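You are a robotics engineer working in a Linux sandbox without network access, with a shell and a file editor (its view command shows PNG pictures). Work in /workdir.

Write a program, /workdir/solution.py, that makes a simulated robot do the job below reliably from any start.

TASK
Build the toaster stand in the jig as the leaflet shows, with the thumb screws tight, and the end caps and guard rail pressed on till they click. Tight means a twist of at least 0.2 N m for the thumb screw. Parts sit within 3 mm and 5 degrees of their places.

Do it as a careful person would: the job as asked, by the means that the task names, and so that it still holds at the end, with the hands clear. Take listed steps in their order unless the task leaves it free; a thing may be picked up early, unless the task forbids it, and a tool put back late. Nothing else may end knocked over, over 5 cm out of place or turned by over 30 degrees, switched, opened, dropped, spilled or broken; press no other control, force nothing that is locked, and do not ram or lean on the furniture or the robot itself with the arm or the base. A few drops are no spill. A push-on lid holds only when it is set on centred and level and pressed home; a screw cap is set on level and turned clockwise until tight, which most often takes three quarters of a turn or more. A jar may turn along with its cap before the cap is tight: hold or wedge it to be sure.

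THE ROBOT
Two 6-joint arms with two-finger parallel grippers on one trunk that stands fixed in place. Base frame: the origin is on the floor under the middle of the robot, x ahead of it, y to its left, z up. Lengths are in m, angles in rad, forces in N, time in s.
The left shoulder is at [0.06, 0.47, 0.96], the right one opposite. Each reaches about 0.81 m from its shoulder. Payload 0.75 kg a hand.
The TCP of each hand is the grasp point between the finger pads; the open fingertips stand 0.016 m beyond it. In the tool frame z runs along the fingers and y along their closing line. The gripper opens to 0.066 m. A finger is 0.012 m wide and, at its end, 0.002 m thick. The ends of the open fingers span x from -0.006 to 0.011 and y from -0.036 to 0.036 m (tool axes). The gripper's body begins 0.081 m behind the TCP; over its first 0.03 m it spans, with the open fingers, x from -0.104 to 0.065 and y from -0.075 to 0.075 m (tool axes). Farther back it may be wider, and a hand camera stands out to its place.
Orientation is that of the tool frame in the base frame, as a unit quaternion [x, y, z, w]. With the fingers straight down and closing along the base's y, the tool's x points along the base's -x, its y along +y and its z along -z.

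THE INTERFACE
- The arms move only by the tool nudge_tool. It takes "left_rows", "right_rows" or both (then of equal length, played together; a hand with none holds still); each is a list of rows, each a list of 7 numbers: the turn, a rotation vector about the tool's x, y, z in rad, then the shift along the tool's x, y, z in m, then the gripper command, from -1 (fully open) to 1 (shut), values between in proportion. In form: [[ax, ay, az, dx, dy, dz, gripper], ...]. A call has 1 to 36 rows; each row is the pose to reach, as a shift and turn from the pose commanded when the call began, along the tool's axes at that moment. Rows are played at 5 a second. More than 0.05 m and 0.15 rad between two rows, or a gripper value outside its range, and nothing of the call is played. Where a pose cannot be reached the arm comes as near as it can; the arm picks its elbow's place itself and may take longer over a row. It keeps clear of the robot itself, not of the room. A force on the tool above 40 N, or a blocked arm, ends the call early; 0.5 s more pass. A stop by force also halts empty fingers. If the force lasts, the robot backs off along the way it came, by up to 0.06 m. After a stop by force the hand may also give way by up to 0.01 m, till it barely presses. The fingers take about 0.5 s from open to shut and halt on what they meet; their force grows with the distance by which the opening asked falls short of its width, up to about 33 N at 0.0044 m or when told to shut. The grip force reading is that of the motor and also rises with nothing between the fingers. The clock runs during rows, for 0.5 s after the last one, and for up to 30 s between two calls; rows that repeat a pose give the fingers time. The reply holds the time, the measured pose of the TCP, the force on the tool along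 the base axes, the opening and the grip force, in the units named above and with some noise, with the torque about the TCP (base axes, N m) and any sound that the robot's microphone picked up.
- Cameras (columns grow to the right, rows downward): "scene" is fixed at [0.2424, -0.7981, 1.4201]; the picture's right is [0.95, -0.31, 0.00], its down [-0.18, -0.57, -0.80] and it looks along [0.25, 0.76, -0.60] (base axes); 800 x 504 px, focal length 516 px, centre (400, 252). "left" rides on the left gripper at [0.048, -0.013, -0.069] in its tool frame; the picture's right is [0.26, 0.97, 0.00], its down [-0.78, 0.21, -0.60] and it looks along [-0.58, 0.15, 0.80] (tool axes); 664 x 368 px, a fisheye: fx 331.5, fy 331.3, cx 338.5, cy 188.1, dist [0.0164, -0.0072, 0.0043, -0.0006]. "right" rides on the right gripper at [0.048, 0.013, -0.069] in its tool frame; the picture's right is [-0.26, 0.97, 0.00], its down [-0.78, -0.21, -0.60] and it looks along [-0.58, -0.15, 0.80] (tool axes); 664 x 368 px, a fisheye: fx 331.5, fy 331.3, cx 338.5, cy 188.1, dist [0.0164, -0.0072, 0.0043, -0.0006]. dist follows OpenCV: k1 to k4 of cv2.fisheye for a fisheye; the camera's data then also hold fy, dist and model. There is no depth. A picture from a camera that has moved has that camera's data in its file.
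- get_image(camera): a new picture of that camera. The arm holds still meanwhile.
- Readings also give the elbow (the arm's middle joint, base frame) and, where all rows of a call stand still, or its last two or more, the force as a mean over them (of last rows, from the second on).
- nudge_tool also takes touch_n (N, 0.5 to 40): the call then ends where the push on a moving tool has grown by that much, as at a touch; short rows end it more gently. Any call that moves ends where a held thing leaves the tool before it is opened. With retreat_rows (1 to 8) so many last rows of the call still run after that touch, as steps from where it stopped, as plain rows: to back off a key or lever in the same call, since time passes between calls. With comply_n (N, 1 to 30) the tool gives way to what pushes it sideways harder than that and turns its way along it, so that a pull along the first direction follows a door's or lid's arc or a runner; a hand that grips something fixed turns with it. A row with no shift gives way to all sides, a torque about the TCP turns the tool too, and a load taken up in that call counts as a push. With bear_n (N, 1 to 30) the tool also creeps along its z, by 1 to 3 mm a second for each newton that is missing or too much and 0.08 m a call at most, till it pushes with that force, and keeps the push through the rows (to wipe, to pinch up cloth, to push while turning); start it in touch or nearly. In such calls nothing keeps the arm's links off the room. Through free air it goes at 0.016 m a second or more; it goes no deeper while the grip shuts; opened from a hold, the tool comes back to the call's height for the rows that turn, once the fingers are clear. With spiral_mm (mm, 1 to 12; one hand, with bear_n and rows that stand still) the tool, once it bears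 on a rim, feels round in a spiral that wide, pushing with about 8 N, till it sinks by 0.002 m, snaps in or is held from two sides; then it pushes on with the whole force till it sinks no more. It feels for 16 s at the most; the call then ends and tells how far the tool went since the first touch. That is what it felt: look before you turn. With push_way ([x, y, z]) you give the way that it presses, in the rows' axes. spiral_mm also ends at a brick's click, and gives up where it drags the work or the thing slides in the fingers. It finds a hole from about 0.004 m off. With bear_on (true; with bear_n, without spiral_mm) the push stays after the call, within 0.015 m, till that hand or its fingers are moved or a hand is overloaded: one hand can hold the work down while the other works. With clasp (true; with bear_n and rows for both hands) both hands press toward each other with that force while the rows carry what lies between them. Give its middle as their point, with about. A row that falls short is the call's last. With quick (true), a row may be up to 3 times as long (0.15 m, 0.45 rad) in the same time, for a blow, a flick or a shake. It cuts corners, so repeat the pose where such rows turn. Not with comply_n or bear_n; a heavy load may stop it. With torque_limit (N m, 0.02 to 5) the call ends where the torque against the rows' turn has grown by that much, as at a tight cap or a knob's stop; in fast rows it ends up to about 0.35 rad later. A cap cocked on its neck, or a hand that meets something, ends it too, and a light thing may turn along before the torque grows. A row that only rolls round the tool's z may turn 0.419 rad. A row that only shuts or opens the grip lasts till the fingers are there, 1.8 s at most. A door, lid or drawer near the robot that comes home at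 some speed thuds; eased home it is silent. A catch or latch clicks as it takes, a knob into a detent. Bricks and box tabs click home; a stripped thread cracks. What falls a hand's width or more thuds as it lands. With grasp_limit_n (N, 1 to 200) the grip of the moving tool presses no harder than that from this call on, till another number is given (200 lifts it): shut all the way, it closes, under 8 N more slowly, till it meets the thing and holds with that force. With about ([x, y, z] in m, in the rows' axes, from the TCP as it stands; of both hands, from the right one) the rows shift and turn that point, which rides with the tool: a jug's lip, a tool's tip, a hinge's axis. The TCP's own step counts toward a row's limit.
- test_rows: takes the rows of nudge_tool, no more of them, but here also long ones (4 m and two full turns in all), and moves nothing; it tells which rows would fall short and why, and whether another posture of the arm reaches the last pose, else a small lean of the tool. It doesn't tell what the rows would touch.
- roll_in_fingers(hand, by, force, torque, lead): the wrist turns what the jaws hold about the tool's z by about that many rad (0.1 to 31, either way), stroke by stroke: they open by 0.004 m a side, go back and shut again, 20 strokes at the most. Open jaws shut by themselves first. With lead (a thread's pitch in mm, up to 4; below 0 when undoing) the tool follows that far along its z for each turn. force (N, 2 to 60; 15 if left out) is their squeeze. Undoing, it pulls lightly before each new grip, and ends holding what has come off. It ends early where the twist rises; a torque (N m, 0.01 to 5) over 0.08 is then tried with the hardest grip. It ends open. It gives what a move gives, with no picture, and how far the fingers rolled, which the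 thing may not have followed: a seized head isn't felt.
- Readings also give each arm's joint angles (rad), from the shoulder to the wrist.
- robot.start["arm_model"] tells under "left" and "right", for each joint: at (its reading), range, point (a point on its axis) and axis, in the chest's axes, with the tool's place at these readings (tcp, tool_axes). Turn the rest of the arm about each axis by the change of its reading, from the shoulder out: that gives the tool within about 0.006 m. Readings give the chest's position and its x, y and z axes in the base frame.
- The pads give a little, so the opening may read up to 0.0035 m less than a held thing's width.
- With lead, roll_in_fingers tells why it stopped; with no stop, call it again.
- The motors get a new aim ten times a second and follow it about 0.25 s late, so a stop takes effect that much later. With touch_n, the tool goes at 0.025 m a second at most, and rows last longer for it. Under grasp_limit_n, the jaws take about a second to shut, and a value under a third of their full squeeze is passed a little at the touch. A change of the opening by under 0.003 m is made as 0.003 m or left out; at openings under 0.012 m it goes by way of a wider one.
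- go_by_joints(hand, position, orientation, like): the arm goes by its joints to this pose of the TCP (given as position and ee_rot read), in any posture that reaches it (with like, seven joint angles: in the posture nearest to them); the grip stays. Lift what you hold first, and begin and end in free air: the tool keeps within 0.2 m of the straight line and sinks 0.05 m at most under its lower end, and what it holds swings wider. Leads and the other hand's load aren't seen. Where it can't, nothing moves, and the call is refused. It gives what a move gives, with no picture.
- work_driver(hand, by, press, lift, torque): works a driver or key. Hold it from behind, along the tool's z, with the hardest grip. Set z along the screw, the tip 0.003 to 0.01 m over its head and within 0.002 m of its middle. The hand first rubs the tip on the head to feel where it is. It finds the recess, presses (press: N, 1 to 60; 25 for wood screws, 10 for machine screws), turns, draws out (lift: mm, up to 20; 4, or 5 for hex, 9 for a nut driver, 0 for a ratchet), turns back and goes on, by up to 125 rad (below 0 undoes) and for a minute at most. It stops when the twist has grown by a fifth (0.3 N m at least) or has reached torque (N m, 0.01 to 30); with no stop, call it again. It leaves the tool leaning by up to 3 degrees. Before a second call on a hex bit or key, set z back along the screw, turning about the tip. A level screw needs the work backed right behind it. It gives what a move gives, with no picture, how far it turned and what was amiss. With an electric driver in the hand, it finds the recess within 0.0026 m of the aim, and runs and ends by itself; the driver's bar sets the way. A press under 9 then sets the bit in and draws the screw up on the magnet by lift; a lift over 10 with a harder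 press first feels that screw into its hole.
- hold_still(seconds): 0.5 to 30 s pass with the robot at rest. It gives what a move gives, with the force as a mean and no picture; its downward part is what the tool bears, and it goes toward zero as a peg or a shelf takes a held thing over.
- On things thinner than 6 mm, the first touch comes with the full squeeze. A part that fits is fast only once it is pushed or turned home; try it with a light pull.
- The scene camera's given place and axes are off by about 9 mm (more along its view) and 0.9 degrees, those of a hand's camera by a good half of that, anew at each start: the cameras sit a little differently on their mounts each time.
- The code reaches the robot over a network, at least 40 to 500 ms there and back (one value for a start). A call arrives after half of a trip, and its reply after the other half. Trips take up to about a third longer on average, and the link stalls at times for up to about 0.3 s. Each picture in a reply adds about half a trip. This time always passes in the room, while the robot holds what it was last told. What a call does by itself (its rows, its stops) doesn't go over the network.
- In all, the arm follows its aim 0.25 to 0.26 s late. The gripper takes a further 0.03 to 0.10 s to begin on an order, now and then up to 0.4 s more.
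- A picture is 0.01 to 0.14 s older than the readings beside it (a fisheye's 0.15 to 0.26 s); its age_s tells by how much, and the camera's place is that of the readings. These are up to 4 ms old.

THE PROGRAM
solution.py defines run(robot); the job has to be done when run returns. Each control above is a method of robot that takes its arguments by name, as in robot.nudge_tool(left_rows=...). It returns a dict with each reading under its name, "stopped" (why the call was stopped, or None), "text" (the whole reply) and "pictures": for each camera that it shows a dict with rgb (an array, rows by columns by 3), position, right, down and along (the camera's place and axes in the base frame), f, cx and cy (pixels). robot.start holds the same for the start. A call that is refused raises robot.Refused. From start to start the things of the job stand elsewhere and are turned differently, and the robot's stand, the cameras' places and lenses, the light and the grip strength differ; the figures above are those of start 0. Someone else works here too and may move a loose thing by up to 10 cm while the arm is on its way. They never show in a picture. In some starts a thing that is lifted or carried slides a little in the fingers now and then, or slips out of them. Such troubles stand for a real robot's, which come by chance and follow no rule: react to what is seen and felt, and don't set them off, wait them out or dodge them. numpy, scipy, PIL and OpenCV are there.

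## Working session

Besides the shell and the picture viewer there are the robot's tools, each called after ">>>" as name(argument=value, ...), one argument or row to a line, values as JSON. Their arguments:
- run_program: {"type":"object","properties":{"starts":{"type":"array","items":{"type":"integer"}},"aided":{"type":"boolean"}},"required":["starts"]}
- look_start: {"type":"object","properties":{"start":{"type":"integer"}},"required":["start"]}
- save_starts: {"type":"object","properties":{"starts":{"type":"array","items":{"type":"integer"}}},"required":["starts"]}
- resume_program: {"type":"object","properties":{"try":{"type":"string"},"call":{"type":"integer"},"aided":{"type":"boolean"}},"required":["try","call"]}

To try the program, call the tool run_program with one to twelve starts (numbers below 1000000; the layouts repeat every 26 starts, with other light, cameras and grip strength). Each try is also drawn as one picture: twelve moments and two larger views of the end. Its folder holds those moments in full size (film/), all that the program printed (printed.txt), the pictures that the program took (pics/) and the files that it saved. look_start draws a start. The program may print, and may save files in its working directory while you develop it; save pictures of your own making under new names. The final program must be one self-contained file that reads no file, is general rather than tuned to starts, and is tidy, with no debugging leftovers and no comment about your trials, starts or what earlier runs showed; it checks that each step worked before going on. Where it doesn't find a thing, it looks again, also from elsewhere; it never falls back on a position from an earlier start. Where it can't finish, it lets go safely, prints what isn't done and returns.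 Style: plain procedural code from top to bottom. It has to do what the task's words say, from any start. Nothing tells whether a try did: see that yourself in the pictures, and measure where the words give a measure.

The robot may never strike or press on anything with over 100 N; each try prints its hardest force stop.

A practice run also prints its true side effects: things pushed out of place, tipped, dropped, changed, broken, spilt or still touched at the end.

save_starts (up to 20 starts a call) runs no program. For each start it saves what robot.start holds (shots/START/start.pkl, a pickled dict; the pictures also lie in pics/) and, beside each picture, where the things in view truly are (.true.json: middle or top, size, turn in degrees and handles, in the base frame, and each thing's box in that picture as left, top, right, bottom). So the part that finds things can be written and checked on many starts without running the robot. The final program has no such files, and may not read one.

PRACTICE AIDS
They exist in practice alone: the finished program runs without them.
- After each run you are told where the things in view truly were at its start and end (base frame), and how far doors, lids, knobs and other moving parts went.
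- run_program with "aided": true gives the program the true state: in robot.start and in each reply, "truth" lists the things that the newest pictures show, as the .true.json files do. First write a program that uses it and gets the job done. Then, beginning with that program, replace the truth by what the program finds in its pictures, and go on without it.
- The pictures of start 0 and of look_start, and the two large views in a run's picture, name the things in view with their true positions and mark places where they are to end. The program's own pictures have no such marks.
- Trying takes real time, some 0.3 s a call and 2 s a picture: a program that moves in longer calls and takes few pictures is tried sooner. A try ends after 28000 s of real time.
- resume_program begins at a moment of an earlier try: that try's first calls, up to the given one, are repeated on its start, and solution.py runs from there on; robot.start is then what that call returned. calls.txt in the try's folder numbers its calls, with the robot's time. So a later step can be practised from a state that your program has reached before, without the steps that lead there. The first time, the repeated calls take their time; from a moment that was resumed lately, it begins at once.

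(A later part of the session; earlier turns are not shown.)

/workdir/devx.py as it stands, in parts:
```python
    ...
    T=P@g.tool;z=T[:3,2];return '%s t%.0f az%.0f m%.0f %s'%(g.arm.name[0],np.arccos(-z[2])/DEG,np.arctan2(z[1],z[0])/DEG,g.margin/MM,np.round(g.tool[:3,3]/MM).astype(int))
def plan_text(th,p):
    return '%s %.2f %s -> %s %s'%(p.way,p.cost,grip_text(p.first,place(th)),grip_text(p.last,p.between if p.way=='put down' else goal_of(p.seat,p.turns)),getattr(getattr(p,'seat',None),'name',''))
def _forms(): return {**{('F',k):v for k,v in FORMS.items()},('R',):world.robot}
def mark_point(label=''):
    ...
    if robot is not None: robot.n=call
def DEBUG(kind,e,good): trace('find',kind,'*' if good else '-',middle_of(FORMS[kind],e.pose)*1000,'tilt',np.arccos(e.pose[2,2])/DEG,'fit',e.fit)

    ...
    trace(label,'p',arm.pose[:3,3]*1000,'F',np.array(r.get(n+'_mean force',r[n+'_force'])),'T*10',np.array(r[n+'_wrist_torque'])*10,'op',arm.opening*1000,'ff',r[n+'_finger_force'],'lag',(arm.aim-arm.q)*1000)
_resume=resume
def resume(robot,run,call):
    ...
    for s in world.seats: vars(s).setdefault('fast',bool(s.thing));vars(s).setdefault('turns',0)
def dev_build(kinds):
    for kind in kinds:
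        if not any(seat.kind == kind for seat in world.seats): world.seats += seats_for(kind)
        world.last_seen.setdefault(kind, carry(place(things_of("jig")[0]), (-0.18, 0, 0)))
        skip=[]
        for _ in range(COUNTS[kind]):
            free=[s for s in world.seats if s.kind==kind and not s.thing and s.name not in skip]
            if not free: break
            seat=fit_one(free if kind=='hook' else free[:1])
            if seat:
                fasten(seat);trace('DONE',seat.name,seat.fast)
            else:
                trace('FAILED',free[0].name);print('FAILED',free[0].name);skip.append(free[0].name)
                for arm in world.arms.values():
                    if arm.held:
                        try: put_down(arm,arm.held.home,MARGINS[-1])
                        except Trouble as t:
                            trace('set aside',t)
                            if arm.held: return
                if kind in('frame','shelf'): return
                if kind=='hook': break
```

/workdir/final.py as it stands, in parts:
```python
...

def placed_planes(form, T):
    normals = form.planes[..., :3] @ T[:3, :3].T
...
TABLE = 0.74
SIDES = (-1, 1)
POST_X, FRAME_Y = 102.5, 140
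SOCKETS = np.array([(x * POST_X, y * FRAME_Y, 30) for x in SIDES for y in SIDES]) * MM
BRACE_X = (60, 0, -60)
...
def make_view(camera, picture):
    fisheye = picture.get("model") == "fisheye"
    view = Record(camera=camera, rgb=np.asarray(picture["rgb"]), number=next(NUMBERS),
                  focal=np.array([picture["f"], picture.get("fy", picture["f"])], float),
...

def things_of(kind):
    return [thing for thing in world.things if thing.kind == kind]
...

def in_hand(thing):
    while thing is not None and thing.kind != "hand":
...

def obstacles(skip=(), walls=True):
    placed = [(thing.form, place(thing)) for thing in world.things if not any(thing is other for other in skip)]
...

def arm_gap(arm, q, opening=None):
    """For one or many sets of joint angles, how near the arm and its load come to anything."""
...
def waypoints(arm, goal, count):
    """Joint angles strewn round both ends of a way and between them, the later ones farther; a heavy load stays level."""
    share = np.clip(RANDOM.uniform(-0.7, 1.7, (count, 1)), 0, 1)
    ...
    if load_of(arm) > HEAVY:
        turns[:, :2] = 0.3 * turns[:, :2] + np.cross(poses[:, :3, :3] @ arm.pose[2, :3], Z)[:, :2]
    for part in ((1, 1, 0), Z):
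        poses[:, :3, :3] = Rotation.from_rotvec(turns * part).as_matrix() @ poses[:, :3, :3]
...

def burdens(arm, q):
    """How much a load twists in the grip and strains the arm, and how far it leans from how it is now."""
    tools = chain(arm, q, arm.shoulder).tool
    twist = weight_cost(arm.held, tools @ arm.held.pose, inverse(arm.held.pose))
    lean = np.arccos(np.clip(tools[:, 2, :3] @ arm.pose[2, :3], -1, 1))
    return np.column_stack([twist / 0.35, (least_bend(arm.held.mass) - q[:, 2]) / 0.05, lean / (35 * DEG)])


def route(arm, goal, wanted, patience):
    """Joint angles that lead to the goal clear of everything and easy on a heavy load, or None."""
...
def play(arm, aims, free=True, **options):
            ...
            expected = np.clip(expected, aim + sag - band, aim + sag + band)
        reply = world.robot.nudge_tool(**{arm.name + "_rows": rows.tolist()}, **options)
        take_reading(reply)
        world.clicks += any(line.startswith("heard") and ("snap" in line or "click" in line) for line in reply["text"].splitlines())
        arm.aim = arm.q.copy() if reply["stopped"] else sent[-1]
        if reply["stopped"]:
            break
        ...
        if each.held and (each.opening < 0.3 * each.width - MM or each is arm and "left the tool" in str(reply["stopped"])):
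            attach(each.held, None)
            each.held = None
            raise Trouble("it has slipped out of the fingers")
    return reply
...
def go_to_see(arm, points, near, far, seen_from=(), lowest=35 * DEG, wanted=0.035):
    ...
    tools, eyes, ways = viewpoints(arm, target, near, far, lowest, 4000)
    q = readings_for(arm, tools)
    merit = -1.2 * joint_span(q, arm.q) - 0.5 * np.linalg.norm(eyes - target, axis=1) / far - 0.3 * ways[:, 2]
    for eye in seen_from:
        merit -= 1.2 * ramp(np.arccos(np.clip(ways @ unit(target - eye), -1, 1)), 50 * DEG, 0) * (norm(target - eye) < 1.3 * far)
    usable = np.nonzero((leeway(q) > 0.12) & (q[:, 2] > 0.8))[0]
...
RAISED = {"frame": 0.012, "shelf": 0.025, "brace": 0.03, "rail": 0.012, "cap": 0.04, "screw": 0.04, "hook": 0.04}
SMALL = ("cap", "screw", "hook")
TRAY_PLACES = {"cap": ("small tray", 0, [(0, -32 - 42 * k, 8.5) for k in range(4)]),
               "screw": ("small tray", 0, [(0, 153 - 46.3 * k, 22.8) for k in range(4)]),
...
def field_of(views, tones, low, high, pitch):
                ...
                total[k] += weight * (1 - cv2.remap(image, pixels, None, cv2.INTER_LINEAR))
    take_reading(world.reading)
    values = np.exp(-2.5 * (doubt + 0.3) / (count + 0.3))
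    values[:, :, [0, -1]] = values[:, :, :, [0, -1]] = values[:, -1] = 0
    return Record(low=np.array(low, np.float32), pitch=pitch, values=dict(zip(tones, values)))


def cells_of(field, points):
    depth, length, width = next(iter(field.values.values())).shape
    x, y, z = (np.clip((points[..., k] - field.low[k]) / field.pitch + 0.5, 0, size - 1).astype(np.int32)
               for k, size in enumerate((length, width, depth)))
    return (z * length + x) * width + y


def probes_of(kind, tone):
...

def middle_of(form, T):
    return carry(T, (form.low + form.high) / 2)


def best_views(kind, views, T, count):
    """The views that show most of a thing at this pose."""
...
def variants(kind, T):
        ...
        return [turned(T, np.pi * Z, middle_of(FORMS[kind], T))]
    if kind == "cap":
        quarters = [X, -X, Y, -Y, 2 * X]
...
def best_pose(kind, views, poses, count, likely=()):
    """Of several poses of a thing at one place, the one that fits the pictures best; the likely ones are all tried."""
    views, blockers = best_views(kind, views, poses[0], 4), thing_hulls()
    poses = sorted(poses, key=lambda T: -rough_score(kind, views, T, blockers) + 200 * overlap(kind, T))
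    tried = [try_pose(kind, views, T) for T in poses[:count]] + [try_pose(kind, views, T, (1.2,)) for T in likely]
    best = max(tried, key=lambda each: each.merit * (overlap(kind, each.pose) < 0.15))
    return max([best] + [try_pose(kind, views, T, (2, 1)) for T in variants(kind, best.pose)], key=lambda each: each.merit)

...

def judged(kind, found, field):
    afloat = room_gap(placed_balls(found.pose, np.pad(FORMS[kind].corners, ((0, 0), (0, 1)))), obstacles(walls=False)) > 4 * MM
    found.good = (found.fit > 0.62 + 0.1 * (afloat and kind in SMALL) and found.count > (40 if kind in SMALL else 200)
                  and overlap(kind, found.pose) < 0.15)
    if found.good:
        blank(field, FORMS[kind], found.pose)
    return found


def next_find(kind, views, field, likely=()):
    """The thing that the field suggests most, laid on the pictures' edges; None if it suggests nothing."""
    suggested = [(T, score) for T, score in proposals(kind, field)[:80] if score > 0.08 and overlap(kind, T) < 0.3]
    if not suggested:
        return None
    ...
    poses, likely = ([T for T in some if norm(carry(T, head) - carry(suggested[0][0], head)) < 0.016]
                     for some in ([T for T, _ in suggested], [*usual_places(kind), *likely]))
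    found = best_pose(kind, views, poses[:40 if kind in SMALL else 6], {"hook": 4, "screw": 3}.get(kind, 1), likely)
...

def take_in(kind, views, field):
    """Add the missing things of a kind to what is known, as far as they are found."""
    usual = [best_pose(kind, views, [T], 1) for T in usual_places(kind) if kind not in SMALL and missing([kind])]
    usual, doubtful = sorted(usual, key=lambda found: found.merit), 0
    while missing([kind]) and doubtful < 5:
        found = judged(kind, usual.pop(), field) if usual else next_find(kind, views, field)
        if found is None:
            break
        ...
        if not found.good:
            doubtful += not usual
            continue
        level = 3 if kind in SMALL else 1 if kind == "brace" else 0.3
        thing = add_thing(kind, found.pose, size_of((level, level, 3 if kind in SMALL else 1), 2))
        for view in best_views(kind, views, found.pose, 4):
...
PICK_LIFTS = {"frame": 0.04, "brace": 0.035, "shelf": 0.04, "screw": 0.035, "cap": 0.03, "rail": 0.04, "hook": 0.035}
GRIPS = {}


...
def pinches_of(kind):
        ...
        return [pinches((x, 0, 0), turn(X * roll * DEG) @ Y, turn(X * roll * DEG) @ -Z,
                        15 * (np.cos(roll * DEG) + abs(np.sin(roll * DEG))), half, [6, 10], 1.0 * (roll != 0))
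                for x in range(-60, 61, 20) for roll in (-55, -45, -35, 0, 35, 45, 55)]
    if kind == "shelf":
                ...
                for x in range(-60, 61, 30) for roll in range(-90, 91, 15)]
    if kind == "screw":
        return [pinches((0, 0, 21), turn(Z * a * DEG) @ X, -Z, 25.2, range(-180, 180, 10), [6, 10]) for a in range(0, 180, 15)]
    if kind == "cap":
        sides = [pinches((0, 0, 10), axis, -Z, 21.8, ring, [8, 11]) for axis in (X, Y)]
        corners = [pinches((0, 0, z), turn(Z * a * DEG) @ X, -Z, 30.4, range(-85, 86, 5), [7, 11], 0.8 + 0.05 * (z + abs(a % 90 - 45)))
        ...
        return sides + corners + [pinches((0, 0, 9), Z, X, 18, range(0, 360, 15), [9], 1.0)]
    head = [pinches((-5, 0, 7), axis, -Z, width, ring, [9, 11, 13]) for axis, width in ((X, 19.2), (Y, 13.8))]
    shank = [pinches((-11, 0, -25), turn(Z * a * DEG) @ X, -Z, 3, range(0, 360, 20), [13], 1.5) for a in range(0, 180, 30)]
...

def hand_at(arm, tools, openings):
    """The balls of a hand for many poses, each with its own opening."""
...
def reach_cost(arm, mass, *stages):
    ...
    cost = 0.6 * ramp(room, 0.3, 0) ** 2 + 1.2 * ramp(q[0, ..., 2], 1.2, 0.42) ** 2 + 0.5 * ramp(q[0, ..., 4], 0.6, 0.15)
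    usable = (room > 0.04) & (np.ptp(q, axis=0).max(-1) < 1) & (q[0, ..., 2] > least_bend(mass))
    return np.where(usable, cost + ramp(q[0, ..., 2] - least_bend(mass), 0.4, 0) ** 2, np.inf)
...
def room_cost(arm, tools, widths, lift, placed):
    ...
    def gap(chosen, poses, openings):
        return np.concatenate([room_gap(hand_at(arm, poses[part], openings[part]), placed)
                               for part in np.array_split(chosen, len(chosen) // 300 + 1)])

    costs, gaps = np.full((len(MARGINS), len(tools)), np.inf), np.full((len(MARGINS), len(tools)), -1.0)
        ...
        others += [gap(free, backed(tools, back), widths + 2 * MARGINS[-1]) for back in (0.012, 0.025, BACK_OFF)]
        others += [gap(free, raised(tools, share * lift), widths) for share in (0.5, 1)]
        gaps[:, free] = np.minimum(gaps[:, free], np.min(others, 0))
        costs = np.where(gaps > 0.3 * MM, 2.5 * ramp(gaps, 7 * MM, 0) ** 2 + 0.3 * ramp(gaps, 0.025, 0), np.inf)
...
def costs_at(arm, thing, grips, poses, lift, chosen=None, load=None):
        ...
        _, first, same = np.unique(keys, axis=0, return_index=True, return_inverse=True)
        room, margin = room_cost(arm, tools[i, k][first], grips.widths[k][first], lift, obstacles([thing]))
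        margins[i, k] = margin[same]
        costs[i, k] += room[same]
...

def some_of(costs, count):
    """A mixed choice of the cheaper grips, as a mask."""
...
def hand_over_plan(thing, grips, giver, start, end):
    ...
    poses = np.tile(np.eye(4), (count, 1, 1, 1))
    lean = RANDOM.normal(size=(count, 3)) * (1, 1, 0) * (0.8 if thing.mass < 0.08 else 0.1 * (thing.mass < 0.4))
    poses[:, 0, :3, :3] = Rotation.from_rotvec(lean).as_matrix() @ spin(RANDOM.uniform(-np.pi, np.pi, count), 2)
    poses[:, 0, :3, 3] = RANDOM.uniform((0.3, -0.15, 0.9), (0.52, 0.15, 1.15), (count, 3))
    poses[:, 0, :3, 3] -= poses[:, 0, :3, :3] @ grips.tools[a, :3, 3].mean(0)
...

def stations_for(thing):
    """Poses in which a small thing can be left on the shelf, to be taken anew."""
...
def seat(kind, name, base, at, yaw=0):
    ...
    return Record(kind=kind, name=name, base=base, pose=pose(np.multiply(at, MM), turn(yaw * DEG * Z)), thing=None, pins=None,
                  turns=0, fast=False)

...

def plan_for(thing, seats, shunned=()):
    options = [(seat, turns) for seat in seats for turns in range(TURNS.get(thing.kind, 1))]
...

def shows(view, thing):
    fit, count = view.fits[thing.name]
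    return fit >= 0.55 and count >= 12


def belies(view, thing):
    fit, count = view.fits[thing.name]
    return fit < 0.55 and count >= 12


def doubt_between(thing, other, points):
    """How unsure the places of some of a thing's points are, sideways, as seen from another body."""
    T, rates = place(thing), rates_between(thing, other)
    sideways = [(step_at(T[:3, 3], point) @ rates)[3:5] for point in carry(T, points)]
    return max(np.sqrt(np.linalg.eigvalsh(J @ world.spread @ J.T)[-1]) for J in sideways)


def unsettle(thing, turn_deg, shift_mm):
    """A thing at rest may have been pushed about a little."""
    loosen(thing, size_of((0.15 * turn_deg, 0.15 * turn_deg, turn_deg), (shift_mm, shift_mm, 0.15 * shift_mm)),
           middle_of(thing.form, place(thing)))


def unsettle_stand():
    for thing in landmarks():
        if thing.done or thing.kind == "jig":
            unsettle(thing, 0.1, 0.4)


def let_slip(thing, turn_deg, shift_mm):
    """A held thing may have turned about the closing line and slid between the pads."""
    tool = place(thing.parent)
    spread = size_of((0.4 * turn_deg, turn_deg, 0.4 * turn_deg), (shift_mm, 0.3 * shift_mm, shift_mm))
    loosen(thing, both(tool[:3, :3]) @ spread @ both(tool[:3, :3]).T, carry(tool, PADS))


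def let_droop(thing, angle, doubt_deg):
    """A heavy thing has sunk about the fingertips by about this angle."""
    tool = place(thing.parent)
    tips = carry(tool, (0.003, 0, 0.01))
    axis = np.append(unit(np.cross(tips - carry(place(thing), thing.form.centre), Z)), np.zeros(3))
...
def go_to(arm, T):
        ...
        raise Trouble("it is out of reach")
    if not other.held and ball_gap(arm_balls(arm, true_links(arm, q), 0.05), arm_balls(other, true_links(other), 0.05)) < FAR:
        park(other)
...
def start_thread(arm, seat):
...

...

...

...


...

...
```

View /workdir/v/c.png

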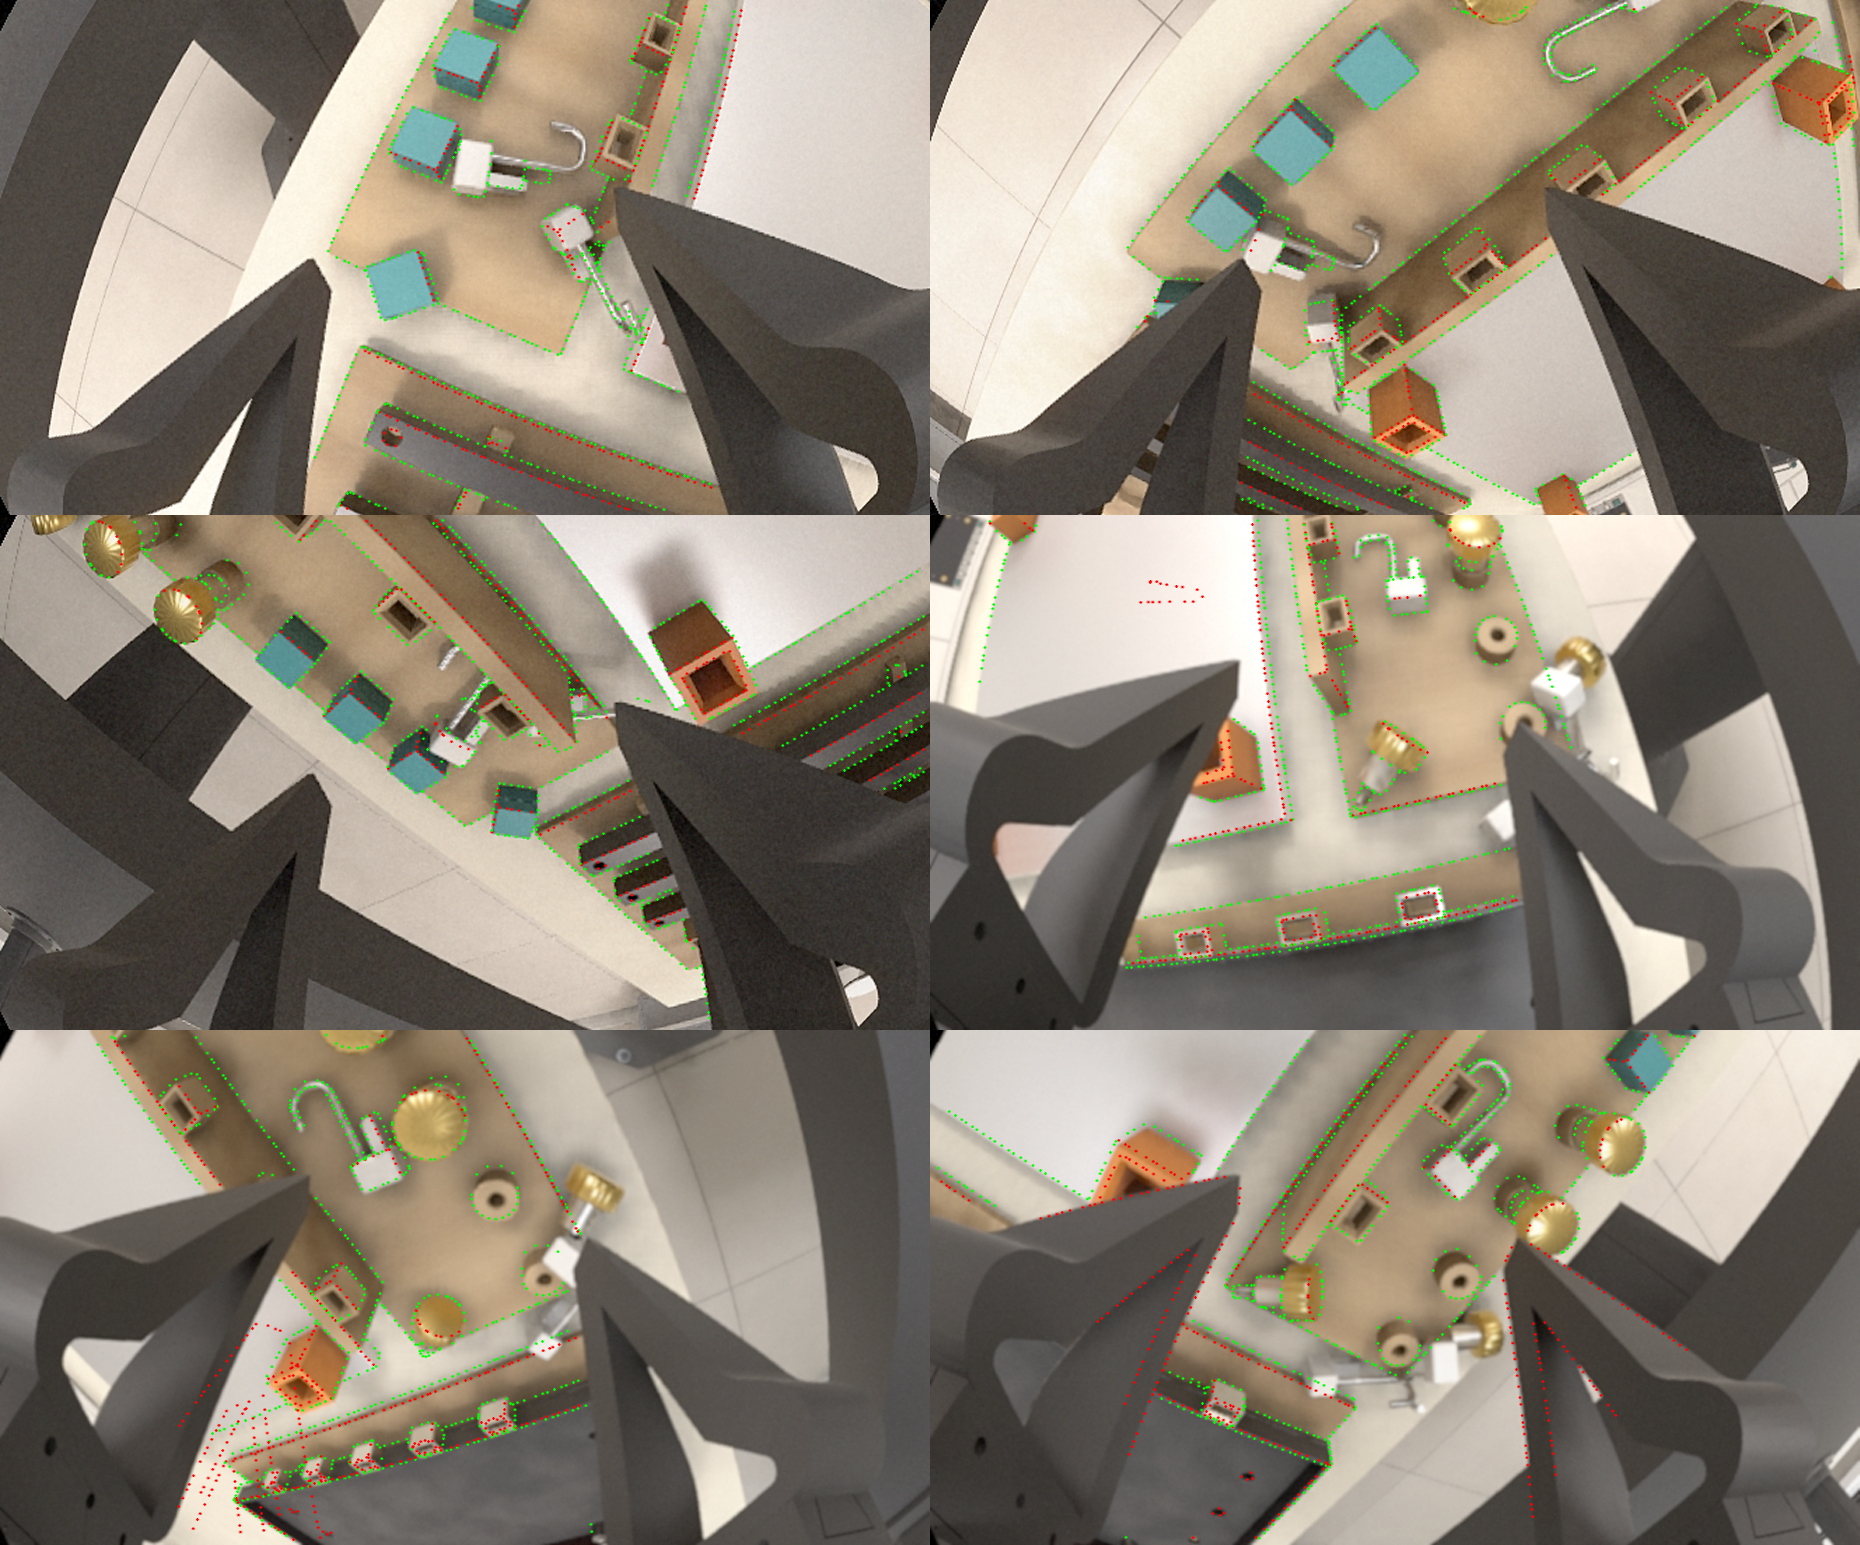

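```bash
cd /workdir; python - <<'EOF'
from sub import *
cut('i_find','def judged(','def next_find','''def judged(kind, found, field):
    """A find is good if it lies on the edges, has its colour, rests on something and is not inside anything."""
    tone, corners = CUES[kind][0], placed_balls(found.pose, np.pad(FORMS[kind].corners, ((0, 0), (0, 1))))
    found.hue = field.values[tone].ravel()[cells_of(field, carry(found.pose, probes_of(kind, tone)[0]))].mean()
    afloat = kind in SMALL and room_gap(corners, obstacles(walls=False)) > 4 * MM
    found.good = (found.fit > 0.62 + 0.1 * afloat and found.count > (40 if kind in SMALL else 200)
                  and found.hue > 0.0 and overlap(kind, found.pose) < 0.15)
    if found.good:
        blank(field, FORMS[kind], found.pose)
    return found


''')
sub('i_find','''    views, blockers = best_views(kind, views, poses[0], 4), thing_hulls()
''','''    views, blockers = best_views(kind, views, poses[0], 4), thing_hulls()
    if kind == "brace":
        T = try_pose(kind, views, poses[0]).pose
        poses, count = [*poses, *(T @ pose(x * X) for x in np.arange(-0.12, 0.121, 0.008))], 2
''')
EOF
sed -i "s/'tilt',np.arccos(e.pose\[2,2\])\/DEG,'fit',e.fit)/'tilt',np.arccos(e.pose[2,2])\/DEG,'fit',e.fit,'hue',e.hue,'n',e.count)/" devx.py
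python build.py
(python t31.py -v $(ls runs | grep -E '^033_') > v/a.txt &  python t31.py -v $(ls runs | grep -E '^032_') > v/b.txt; wait); cat v/a.txt v/b.txt | grep start; for k in shelf frame brace rail cap screw hook "frame tray" "shelf tray" "small tray"; do echo -n "$k: "; cat v/a.txt v/b.txt | grep "find $k \*" | awk '{print $(NF-2)"/"$(NF-4)}' | sort | head -12 | tr '\n' ' '; echo; done
```

```text
033_start78 11 29s [] [] 
033_start79 10 30s [] [('hook', 4)] 
033_start80 11 28s [] [] 
033_start81 16 36s [] [('hook', 4)] 
033_start82 9 25s [] [] 
033_start83 10 30s [] [('hook', 4)] 
033_start84 9 24s [] [] 
033_start85 10 27s [] [] 
033_start86 10 27s [] [] 
032_start52 11 29s [] [] 
032_start54 10 27s [] [] 
032_start55 10 30s [] [('hook', 4)] 
032_start61 9 29s [] [('hook', 4)] 
032_start62 11 26s [] [] 
032_start64 9 26s [] [('hook', 3)] 
032_start66 9 28s [] [('screw', 3)] 
032_start69 11 31s [] [('hook', 4)] 
shelf: 0.45/0.72 0.47/0.79 0.47/0.83 0.48/0.78 0.49/0.83 0.50/0.76 0.51/0.72 0.53/0.77 0.53/0.78 0.53/0.81 0.55/0.77 0.58/0.74 
frame: 0.49/0.79 0.57/0.75 0.59/0.79 0.59/0.81 0.60/0.73 0.60/0.77 0.61/0.67 0.62/0.78 0.63/0.75 0.63/0.80 0.64/0.64 0.64/0.77 
brace: 0.59/0.83 0.60/0.64 0.60/0.80 0.63/0.92 0.64/0.84 0.64/0.90 0.65/0.90 0.66/0.84 0.66/0.89 0.67/0.85 0.67/0.89 0.69/0.91 
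rail: 0.22/0.85 0.28/0.82 0.28/0.82 0.29/0.81 0.29/0.84 0.30/0.77 0.30/0.82 0.31/0.78 0.31/0.80 0.31/0.91 0.33/0.86 0.34/0.77 
cap: 0.55/0.88 0.61/0.88 0.64/0.71 0.64/0.78 0.64/0.83 0.64/0.85 0.65/0.77 0.66/0.79 0.68/0.78 0.68/0.88 0.69/0.78 0.69/0.81 
screw: 0.31/0.79 0.39/0.62 0.39/0.78 0.43/0.79 0.47/0.77 0.54/0.77 0.55/0.78 0.55/0.80 0.57/0.82 0.57/0.84 0.59/0.78 0.59/0.81 
hook: 0.44/0.86 0.47/0.81 0.51/0.78 0.55/0.86 0.56/0.85 0.59/0.77 0.59/0.79 0.59/0.79 0.59/0.83 0.60/0.80 0.61/0.76 0.61/0.78 
frame tray: 0.40/0.68 0.41/0.73 0.42/0.75 0.47/0.79 0.47/0.81 0.48/0.85 0.49/0.75 0.49/0.75 0.49/0.78 0.49/0.79 0.50/0.81 0.51/0.73 
shelf tray: 0.14/0.91 0.37/0.88 0.38/0.86 0.39/0.85 0.40/0.91 0.41/0.78 0.41/0.84 0.41/0.89 0.41/0.89 0.42/0.85 0.43/0.84 0.43/0.84 
small tray: 0.52/0.74 0.56/0.75 0.57/0.82 0.58/0.80 0.58/0.83 0.59/0.82 0.59/0.82 0.60/0.76 0.60/0.80 0.60/0.81 0.61/0.77 0.61/0.81 
```

```bash
cd /workdir; python - <<'EOF'
from sub import *
sub('i_find','found.hue > 0.0 and','found.hue > 0.25 * (kind in SMALL) and')
cut('i_find','def middle_of(','def best_views','')
sub('a_base','def placed_planes(','''def middle_of(form, T):
    return carry(T, (form.low + form.high) / 2)


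def placed_planes(''')
sub('e_world','spread=np.zeros((0, 0)), clicks=0, last_seen={})','spread=np.zeros((0, 0)), clicks=0, lost=[], boldness=0)')
sub('e_world','''done=False,
''','''done=False, lodged=False,
''')
sub('e_world','def set_place(','''def unsettle(thing, turn_deg, shift_mm):
    """A thing at rest may have been pushed about a little."""
    tilt = 0.02 if thing.kind == "jig" or "tray" in thing.kind else 0.15
    loosen(thing, size_of((tilt * turn_deg, tilt * turn_deg, turn_deg), (shift_mm, shift_mm, tilt * shift_mm)),
           middle_of(thing.form, place(thing)))


def root_of(body):
    """The hand that holds a thing, or the thing on the table that bears it."""
    return body if body.kind == "hand" or body.parent is None else root_of(body.parent)


def in_hand(thing):
    return root_of(thing) if root_of(thing).kind == "hand" else None


def set_place(''')
cut('f_plan','def in_hand(','def obstacles','')
cut('l_hands','def shows(','def doubt_between','')
cut('l_hands','def unsettle(','def unsettle_stand','')
cut('e_world','def measure_things(','def picture_of','''def shows(view, thing):
    fit, count = view.fits[thing.name]
    return fit >= 0.55 and count >= 12


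def belies(view, thing):
    fit, count = view.fits[thing.name]
    return fit < 0.55 and count >= 12


def measure_things(view, things):
    """Fit the things to a picture, the surest first."""
    for thing in sorted(things, key=lambda t: np.trace(world.spread[t.slot, t.slot][3:, 3:]) - 1e-9 * len(t.form.rank)):
        view.fits[thing.name] = measure(view, thing, thing.form, place(thing), thing_hulls(thing))
    refresh(view)


def follow_up(view, root, group):
    """If a thing and what it bears fit a picture poorly, see whether they have been pushed aside."""
    def fit_of_all():
        fits, counts = np.transpose([view.fits[thing.name] for thing in group])
        return fits @ counts / counts.sum() if counts.sum() > 120 else np.nan

    before = fit_of_all()
    if before < 0.58:
        spread, fits, states = world.spread.copy(), dict(view.fits), [dict(vars(body)) for body in world.bodies]
        unsettle(root, 2, 7)
        for thing in sorted(group, key=lambda thing: -fits[thing.name][1]):
            measure_things(view, [thing])
        trace("follow up", root.name, before, fit_of_all())  #D
        if not fit_of_all() > max(before + 0.15, 0.68):
            world.spread, view.fits = spread, fits
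            for body, state in zip(world.bodies, states):
                vars(body).update(state)
            refresh(view)


def fit_near(thing, views, T, spread):
    """Lay a thing on pictures near a pose, without taking the result into the filter."""
    for scale in (1, 0.05):
        step, _, fit, count = lay_on(views, thing.form, T, scale * spread, thing_hulls(thing))
        T = moved(T, step)
    return Record(pose=T, fit=fit * (count >= 12), count=count, merit=(fit - 0.4) * count)


def slack_of(thing, T, shift_mm):
    """The spread of a pose in which a thing's ends may be off by so much."""
    M = step_at(middle_of(thing.form, T), T[:3, 3])
    return M @ size_of(2 * shift_mm * MM / (thing.form.high - thing.form.low).max() / DEG, shift_mm) @ M.T


''')
cut('e_world','def look(',None,'''def look(camera, things=None):
    view, things = picture_of(camera), world.things if things is None else things
    measure_things(view, things)
    for root in things:
        if root.parent is None and root.kind not in SMALL:
            follow_up(view, root, [thing for thing in things if root_of(thing) is root])
    return view
''')
sub('c_vision','number=next(NUMBERS),','number=next(NUMBERS), fits={},')
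sub('i_find','SMALL = ("cap", "screw", "hook")\n','')
sub('b_forms','SIDES = (-1, 1)\n','SIDES = (-1, 1)\nSMALL = ("cap", "screw", "hook")\n')
# finder: earlier poses are tried too; a find rides on the tray under it
sub('i_find','''        found = judged(kind, usual.pop(), field) if usual else next_find(kind, views, field)
''','''        found = judged(kind, usual.pop(), field) if usual else next_find(kind, views, field)
''')
sub('i_find','def next_find(kind, views, field, likely=()):','def next_find(kind, views, field):')
sub('i_find','[*usual_places(kind), *likely]))','usual_places(kind) + [lost.pose for lost in world.lost if lost.kind == kind]))')
sub('i_find','''        take_reading(world.reading)


def search_in''','''        take_reading(world.reading)


def note_bearers():
    """Parts that stand in a tray go along with it."""
    for thing, tray in itertools.product(world.things, world.things):
        if thing.parent is None and thing.kind in TRAY_PLACES and "tray" in tray.kind:
            corners = carry(inverse(tray.pose) @ thing.pose, thing.form.corners)
            if corners[:, 2].min() > 5 * MM and (abs(corners.mean(0) - middle_of(tray.form, np.eye(4))) < np.ptp(tray.form.corners, axis=0) / 2)[:2].all():
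                attach(thing, tray)


def search_in''')
sub('i_find','''            take_in(kind, views, field)
DEBUG''','''            take_in(kind, views, field)
        note_bearers()
DEBUG''')
# routes
cut('f_plan','def burdens(','def route','''def burdens(arm, q):
    """How much a load twists in the grip and how much it strains the arm."""
    twist = weight_cost(arm.held, chain(arm, q, arm.shoulder).tool @ arm.held.pose, inverse(arm.held.pose))
    return np.column_stack([twist / 0.3, (least_bend(arm.held.mass) - q[:, 2]) / 0.05])


''')
sub('f_plan','''        turns[:, :2] = 0.3 * turns[:, :2] + np.cross(poses[:, :3, :3] @ arm.pose[2, :3], Z)[:, :2]
''','''        ends = true_links(arm, np.array([arm.q, goal])).tool[:, 2, :3]
        turns[:, :2] = 0.3 * turns[:, :2] + np.cross(np.einsum("nij,nj->ni", poses[:, :3, :3], unit((1 - share) * ends[0] + share * ends[1])), Z)[:, :2]
''')
sub('f_plan','the later ones farther; a heavy load stays level.','the later ones farther; a heavy load leans little.')
EOF
sed -n 1,200p t11.py | head -60; cat t20.py | head -40
```

```text
exec(open('/workdir/final.py').read());exec(open('/workdir/devx.py').read())
def trace(*a): pass
def world_of(s):
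    class F: start=pickle.load(open(f'/workdir/shots/{s}/start.pkl','rb'))
    set_up(F);world.seats=[];ts=shots_truth(s);init_truth(ts,False);tray=things_of('small tray')[0];sp=size_of(1,1)
    for k in ('cap','screw'):
        for T in seats_of(k): add_thing(k,T,sp)
    for t in ts:
        if t['name']=='utensil hook':
            R=np.eye(3) if t['tilt']<20 else turn(np.pi*X) if t['tilt']>170 else turn(RANDOM.choice([-1,1])*83*DEG*X)
            R=rz(t['yaw']+90)@R;add_thing('hook',pose(np.array(t['centre'])-R@(-.014,0,-.015),R),sp)
desc=lambda th,g,P:grip_text(g,P)
if __name__=='__main__':
  V='-v' in sys.argv
  for s in [int(a) for a in sys.argv[1:] if a[0]!='-']:
    world_of(s);t0=time.time();line=''
    for kind in DEPTHS:
        seats=seats_for(kind);world.seats+=seats;line+=' '+kind+':'
        for _ in seats:
            free=[e for e in seats if not e.thing];todo=[t for t in things_of(kind) if not t.done]
            if not todo: break
            th=todo[0];t=time.time();p=plan_for(th,free if kind=='hook' else free[:1])
            line+=' '+('%s%.1f'%(p.way[0],p.cost) if p else 'XXX')
            if V and p: print(kind,p.way,'%.2f'%p.cost,desc(th,p.first,place(th)),'->',desc(th,p.last,p.between if p.way=='put down' else goal_of(p.seat,p.turns)),'%.1fs'%(time.time()-t))
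            e=getattr(p,'seat',free[0]);e.thing=th;th.done=True;set_place(th,goal_of(e),size_of(1,1))
    print(s,(things_of('jig')[0].pose[:2,3]*1000).astype(int),line,'%.0fs'%(time.time()-t0),flush=True)
import sys
sys.argv,args=sys.argv[:1],sys.argv[1:]
__name__='x';exec(open('/workdir/t11.py').read())
for a in args:
    s,*sh=a.split(',');s=int(s);world_of(s);jig=things_of('jig')[0]
    if sh: jig.pose=shifted(jig.pose,np.array([float(sh[0]),float(sh[1]),0])*MM)
    line=''
    for kind in DEPTHS:
        seats=seats_for(kind);world.seats+=seats
        for e in seats:
            todo=[t for t in things_of(kind) if not t.done]
            if not todo: break
            th=todo[0]
            if kind in('brace','screw','cap','rail') and e.name.startswith(('back','guard')):
                p=plan_for(th,[e]);line+=' %s:%s'%(kind[:2],'%s%.1f'%(p.way[0],p.cost) if p else 'XXX')
            e.thing=th;th.done=True;set_place(th,goal_of(e),size_of(1,1))
            if kind=='screw':
                b=max((stroke_plan(arm,e) for arm in world.arms.values()),key=lambda x:x.merit)
                line+=' (%s %.0f t%.0f m%.2f)'%(b.arm.name[0],np.ptp(b.angles)/DEG,np.arccos(-b.grip[2,2])/DEG,b.merit) if b.merit else ' (none)'
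        if kind=='rail': break
    print(a,(jig.pose[:2,3]*1000).astype(int),line,flush=True)
```

```bash
cd /workdir; grep -n "def follow_up\|def note_bearers\|def burdens\|def in_hand\|def fit_near" src/*.py
```

```text
src/e_world.py:94:def in_hand(thing):
src/e_world.py:270:def follow_up(view, root, group):
src/e_world.py:290:def fit_near(thing, views, T, spread):
src/f_plan.py:168:def burdens(arm, q):
src/i_find.py:273:def note_bearers():
```

```bash
cd /workdir; python - <<'EOF'
from sub import *
# ---- grips
sub('j_grasp','half, [6, 10], 1.0 * (roll != 0))','half, [4, 7] if roll else [6, 10], 1.0 * (roll != 0))')
sub('j_grasp','(-55, -45, -35, 0, 35, 45, 55)','(-50, -41, 0, 41, 50)')
cut('j_grasp','''    if kind == "screw":
        return [pinches((0, 0, 21)''','''    if kind == "cap":''','''    if kind == "screw":
        knob = [pinches((0, 0, 21), turn(Z * a * DEG) @ X, -Z, 25.2, ring, [6, 10]) for a in range(0, 180, 15)]
        return knob + [pinches((0, 0, 7), axis, -Z, 14, ring, [10], 1.5) for axis in (X, Y)]
''')
sub('j_grasp','head = [pinches((-5, 0, 7), axis, -Z, width, ring, [9, 11, 13]) for axis, width in ((X, 19.2), (Y, 13.8))]',
 'head = [pinches((-5, 0, z), axis, -Z, width, ring, [9, 11, 13], 0.15 * (z - 7)) for axis, width in ((X, 19.2), (Y, 13.8)) for z in (7, 9)]')
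sub('j_grasp','def hand_at(','''def tipped(T, share=1.0):
    """The shelf's pose as the side with the pockets is raised about the other."""
    return turned(T, share * 65 * DEG * T[:3, 1], carry(T, (0.085, 0, 0)))


def drawn_near(T, distance):
    """The shelf's pose as it is drawn lengthwise toward the robot."""
    return shifted(T, -distance * np.sign(T[0, 1]) * T[:3, 1])


def hand_at(''')
sub('j_grasp','usable = (room > 0.04) &','usable = (room > 0.04 - 0.025 * world.boldness) &')
sub('j_grasp','''        return np.concatenate([room_gap(hand_at(arm, poses[part], openings[part]), placed)
                               for part in np.array_split(chosen, len(chosen) // 300 + 1)])
''','''        return np.concatenate([room_gap(hand_at(arm, poses[part], openings[part]), placed)
                               for part in np.array_split(chosen, len(chosen) // 300 + 1)]) + 1.2 * MM * world.boldness
''')
sub('j_grasp','for share in (0.5, 1)]\n        gaps[:, free]','for share in (0, 0.5, 1)]\n        gaps[:, free]')
sub('j_grasp','''        room, margin = room_cost(arm, tools[i, k][first], grips.widths[k][first], lift, obstacles([thing]))
''','''        yielding = [other for other in world.things if world.boldness > 1 and other.kind in SMALL and not other.done]
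        room, margin = room_cost(arm, tools[i, k][first], grips.widths[k][first], lift, obstacles([thing, *yielding]))
''')
sub('j_grasp','def some_of(','''def costs_of_taking(arm, thing, grips):
    """For each grip, how hard it is to take a thing from where it rests, the fingers' margin and the joints after it."""
    T = place(thing)
    (costs,), (margins,) = costs_at(arm, thing, grips, [T], PICK_LIFTS[thing.kind], load=min(thing.mass, 0.25))
    if thing.kind == "brace" and not thing.lodged:
        costs[grips.widths > 16 * MM] = np.inf
    if thing.kind == "shelf":
        ways = [[tipped(drawn_near(T, slide), share) @ grips.tools for share in (0, 0.33, 0.66, 1)] for slide in SLIDES]
        costs += np.min([reach_cost(arm, 0.25, *way[2::-1]) + reach_cost(arm, thing.mass, raised(way[3], 0.04), *way[2:]) + 8 * slide
                         for way, slide in zip(ways, SLIDES)], 0) - 2
        T = tipped(T)
    return Record(costs=costs + grips.costs, margins=margins, q=readings_for(arm, T @ grips.tools))


def some_of(''')
sub('j_grasp','GRIPS = {}\n','SLIDES = (0, 0.025, 0.05)\nGRIPS = {}\n')
sub('j_grasp','''    lean = RANDOM.normal(size=(count, 3)) * (1, 1, 0) * (0.8 if thing.mass < 0.08 else 0.1 * (thing.mass < 0.4))
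    poses[:, 0, :3, :3] = Rotation.from_rotvec(lean).as_matrix() @ spin(RANDOM.uniform(-np.pi, np.pi, count), 2)
''','''    lean = RANDOM.normal(size=(count, 3)) * (1, 1, 0) * (0.8 if thing.mass < 0.08 else 0.1)
    if thing.kind == "shelf":
        lean = RANDOM.uniform(52 * DEG, 85 * DEG, (count, 1)) * Y
    poses[:, 0, :3, :3] = spin(RANDOM.uniform(-np.pi, np.pi, count), 2) @ Rotation.from_rotvec(lean).as_matrix()
''')
cut('j_grasp','def stations_for(',None,'''def free_spots(thing):
    """Places on the mounted shelf where a small thing has room."""
    shelves = [shelf for shelf in things_of("shelf") if shelf.done and thing.kind in SMALL]
    spots = [carry(place(shelf), (x, y, 0.004)) for shelf in shelves for x, y in ((-0.045, -0.07), (-0.045, 0.07), (-0.01, 0))]
    return [spot for spot in spots if gaps_to(np.array([[*spot, 0]]), obstacles([thing, *shelves]))[0] > 0.035]


def stations_for(thing):
    """Poses in which a small thing can be laid on the shelf, to be taken anew."""
    rests = {"cap": [np.eye(3), turn(np.pi / 2 * X), turn(-np.pi / 2 * X), turn(np.pi / 2 * Y), turn(-np.pi / 2 * Y)],
             "hook": RESTS["hook"][2:], "screw": [turn(69 * DEG * axis) for axis in (X, Y, -X, -Y)]}.get(thing.kind, [])
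    stations = []
    for spot, rest, yaw in itertools.product(free_spots(thing), rests, range(0, 360, 30)):
        T = pose(R=turn(yaw * DEG * Z) @ rest)
        T[:3, 3] = spot - (*middle_of(thing.form, T)[:2], carry(T, thing.form.corners)[:, 2].min())
        stations.append(Record(pose=T, seat=None, cost=0.0))
    return stations


def plan_move(thing, goals, lodgings, shunned):
    """The next leg of the easiest way of a thing to one of its goals, or None: two grips and what lies between."""
    grips, arms, holder = grips_of(thing.kind), list(world.arms.values()), in_hand(thing)
    if holder:
        grips = joined(Record(tools=inverse(thing.pose)[None], widths=[holder.width], costs=[holder.grip_cost]), grips)
    starts, ends, plans, poses = {}, {}, [], np.array([goal.pose for goal in goals])
    for arm in arms:
        if holder:
            costs = np.where((np.arange(len(grips.costs)) == 0) & (arm is holder), grips.costs, np.inf)
            starts[arm.name] = Record(costs=costs, margins=np.full(len(costs), MARGINS[-1]), q=np.tile(arm.q, (len(costs), 1)))
        else:
            starts[arm.name] = costs_of_taking(arm, thing, grips)
            for grip in shunned:
                starts[arm.name].costs += 2 * ramp(np.abs(grips.tools - grip.tool)[:, :3, :3].max((1, 2)), 0.6, 0) * (grip.arm is arm)
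        costs, margins = costs_at(arm, thing, grips, poses, DEPTHS[thing.kind] + 0.012)
        if thing.kind == "shelf":
            costs[:, grips.widths < 16 * MM] = np.inf
        ends[arm.name] = Record(costs=costs.min(0) + 2 * grips.costs, goals=costs.argmin(0), margins=margins,
                                q=readings_for(arm, poses[costs.argmin(0)] @ grips.tools))

    def grip(arm, k, margin):
        return Record(arm=arm, tool=grips.tools[k], width=grips.widths[k], cost=grips.costs[k], margin=margin)

    def add_plan(way, cost, arm, k, last_arm, last, to=None, margin=None):
        goal = ends[last_arm.name].goals[last]
        plans.append(Record(way=way, cost=cost, first=grip(arm, k, starts[arm.name].margins[k]), to=to or goals[goal],
                            last=grip(last_arm, last, margin or ends[last_arm.name].margins[goal, last])))

    def good_enough():
        return min(plan.cost for plan in plans) < 3 + 2 * bool(holder)

    for arm in arms:
        start, end = starts[arm.name], ends[arm.name]
        total = start.costs + end.costs - grips.costs + way_cost(thing, start.q, end.q)
        add_plan("direct", total.min(), arm, total.argmin(), arm, total.argmin())
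    for arm in [] if good_enough() else arms:
        cost, a, b, T = hand_over_plan(thing, grips, arm, starts[arm.name], ends[other_arm(arm).name])
        if T is not None:
            add_plan("hand over", cost + (3 if thing.kind in SMALL else 1.5), arm, a, other_arm(arm), b, Record(pose=T))
    stops = [] if good_enough() else stations_for(thing) + lodgings
    if stops:
        onward = np.min([(costs_at(arm, thing, grips, [stop.pose for stop in stops], 0.03, some_of(ends[arm.name].costs, 25))[0]
                          + ends[arm.name].costs).min(1) for arm in arms], 0)
        stops = [Record(**{**vars(stops[k]), "pose": raised(stops[k].pose, drop), "cost": stops[k].cost + onward[k] + 250 * drop})
                 for k in np.argsort(onward)[:40] for drop in ((0, 0.003, 0.007) if holder and not stops[k].seat else (0,))]
        for arm in arms:
            costs, margins = costs_at(arm, thing, grips, [stop.pose for stop in stops], 0.03, some_of(starts[arm.name].costs, 40))
            total = 0.5 * costs + starts[arm.name].costs + [[stop.cost] for stop in stops]
            s, k = np.unravel_index(total.argmin(), total.shape)
            add_plan("lodge" if stops[s].seat else "put down", total[s, k] + 1, arm, k, arm, k, stops[s], margins[s, k])
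    best = min(plans, key=lambda plan: plan.cost)
    return best if np.isfinite(best.cost) else None
''')
# ---- seats
sub('k_seats','''                  turns=0, fast=False)''','''                  turns=0, fast=False, turned=0.0, rest=RESTING.get(kind, 0.0) * ("tray" not in base.kind))''')
cut('k_seats','def plan_for(',None,'''def ways_into(seats, cost=0.0):
    return [Record(pose=goal_of(seat, turns), seat=seat, turns=turns, cost=cost)
            for seat in seats for turns in range(TURNS.get(seat.kind, 1))]


def lodgings_for(thing, seats):
    """Other free places in which a part can be left standing, to be taken anew."""
    kind = thing.kind
    if thing.lodged or kind not in ("brace", "screw", "hook"):
        return []
    places = [each for each in world.seats if each.kind == kind and not any(each is wanted for wanted in seats)]
    if kind != "brace":
        places += [seat(kind, "place in the tray", tray, at) for tray in things_of("small tray") for at in TRAY_PLACES[kind][2]]
    others = [(other.form, place(other)) for other in world.things if other.kind in (kind, *SMALL) and other is not thing]
    return ways_into([each for each in places if gaps_to(placed_balls(goal_of(each), thing.form.balls), others).min() > 5 * MM], 0.5)


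def plan_for(thing, seats, shunned=()):
    if thing.kind == "screw" and not in_hand(thing):
        thing.pose = thing.pose @ pose(R=turn(np.arctan2(-place(thing)[2, 0], place(thing)[2, 1]) * Z))
    return plan_move(thing, ways_into(seats), lodgings_for(thing, seats), shunned)
''')
cut('e_world','def fit_near(','def slack_of','''def fit_near(thing, views, T, spread):
    """Lay a thing on pictures near a pose, without taking the result into the filter."""
    blockers = thing_hulls(thing)
    for scale in (1, 0.05):
        T = moved(T, lay_on(views, thing.form, T, scale * spread, blockers)[0])
    fits, counts = np.transpose([lay_on([view], thing.form, T, slack_of(thing, T, 0.4), blockers)[2:] for view in views])
    return Record(pose=T, fit=fits @ counts / max(counts.sum(), 12), count=counts.sum(), merit=(fits - 0.4) @ counts)


''')
sub('g_move','''        reply = world.robot.nudge_tool(**{arm.name + "_rows": rows.tolist()}, **options)
''','''        try:
            reply = world.robot.nudge_tool(**{arm.name + "_rows": rows.tolist()}, **options)
        except world.robot.Refused as refusal:
            raise Trouble(f"a move was refused: {refusal}") from None
''')
sub('g_move','''            attach(each.held, None)
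            each.held = None
''','''            forget(each.held)
            each.held = None
''')
sub('e_world','def things_of(','''def forget(thing):
    """The thing is not where it was thought to be."""
    attach(thing, None)
    world.things = [other for other in world.things if other is not thing]
    world.lost.append(thing)


def things_of(''')
EOF
cat > src/l_hands.py <<'EOF'


# ---------------------------------------------------------------- keeping track

PADS = np.array([0.003, 0, 0.008])


def landmarks():
    return [thing for thing in world.things if thing.kind not in SMALL and not in_hand(thing)]


def look_at(camera, *things, but=None):
    """Take a picture and fit the large things and these to it; gives the view."""
    return look(camera, [*(other for other in landmarks() if not any(other is thing for thing in (*things, but))), *things])


def watch(arm, thing, points, before):
    """A picture of some points of a thing from a new side, in a list that is empty if the hand finds no way to one."""
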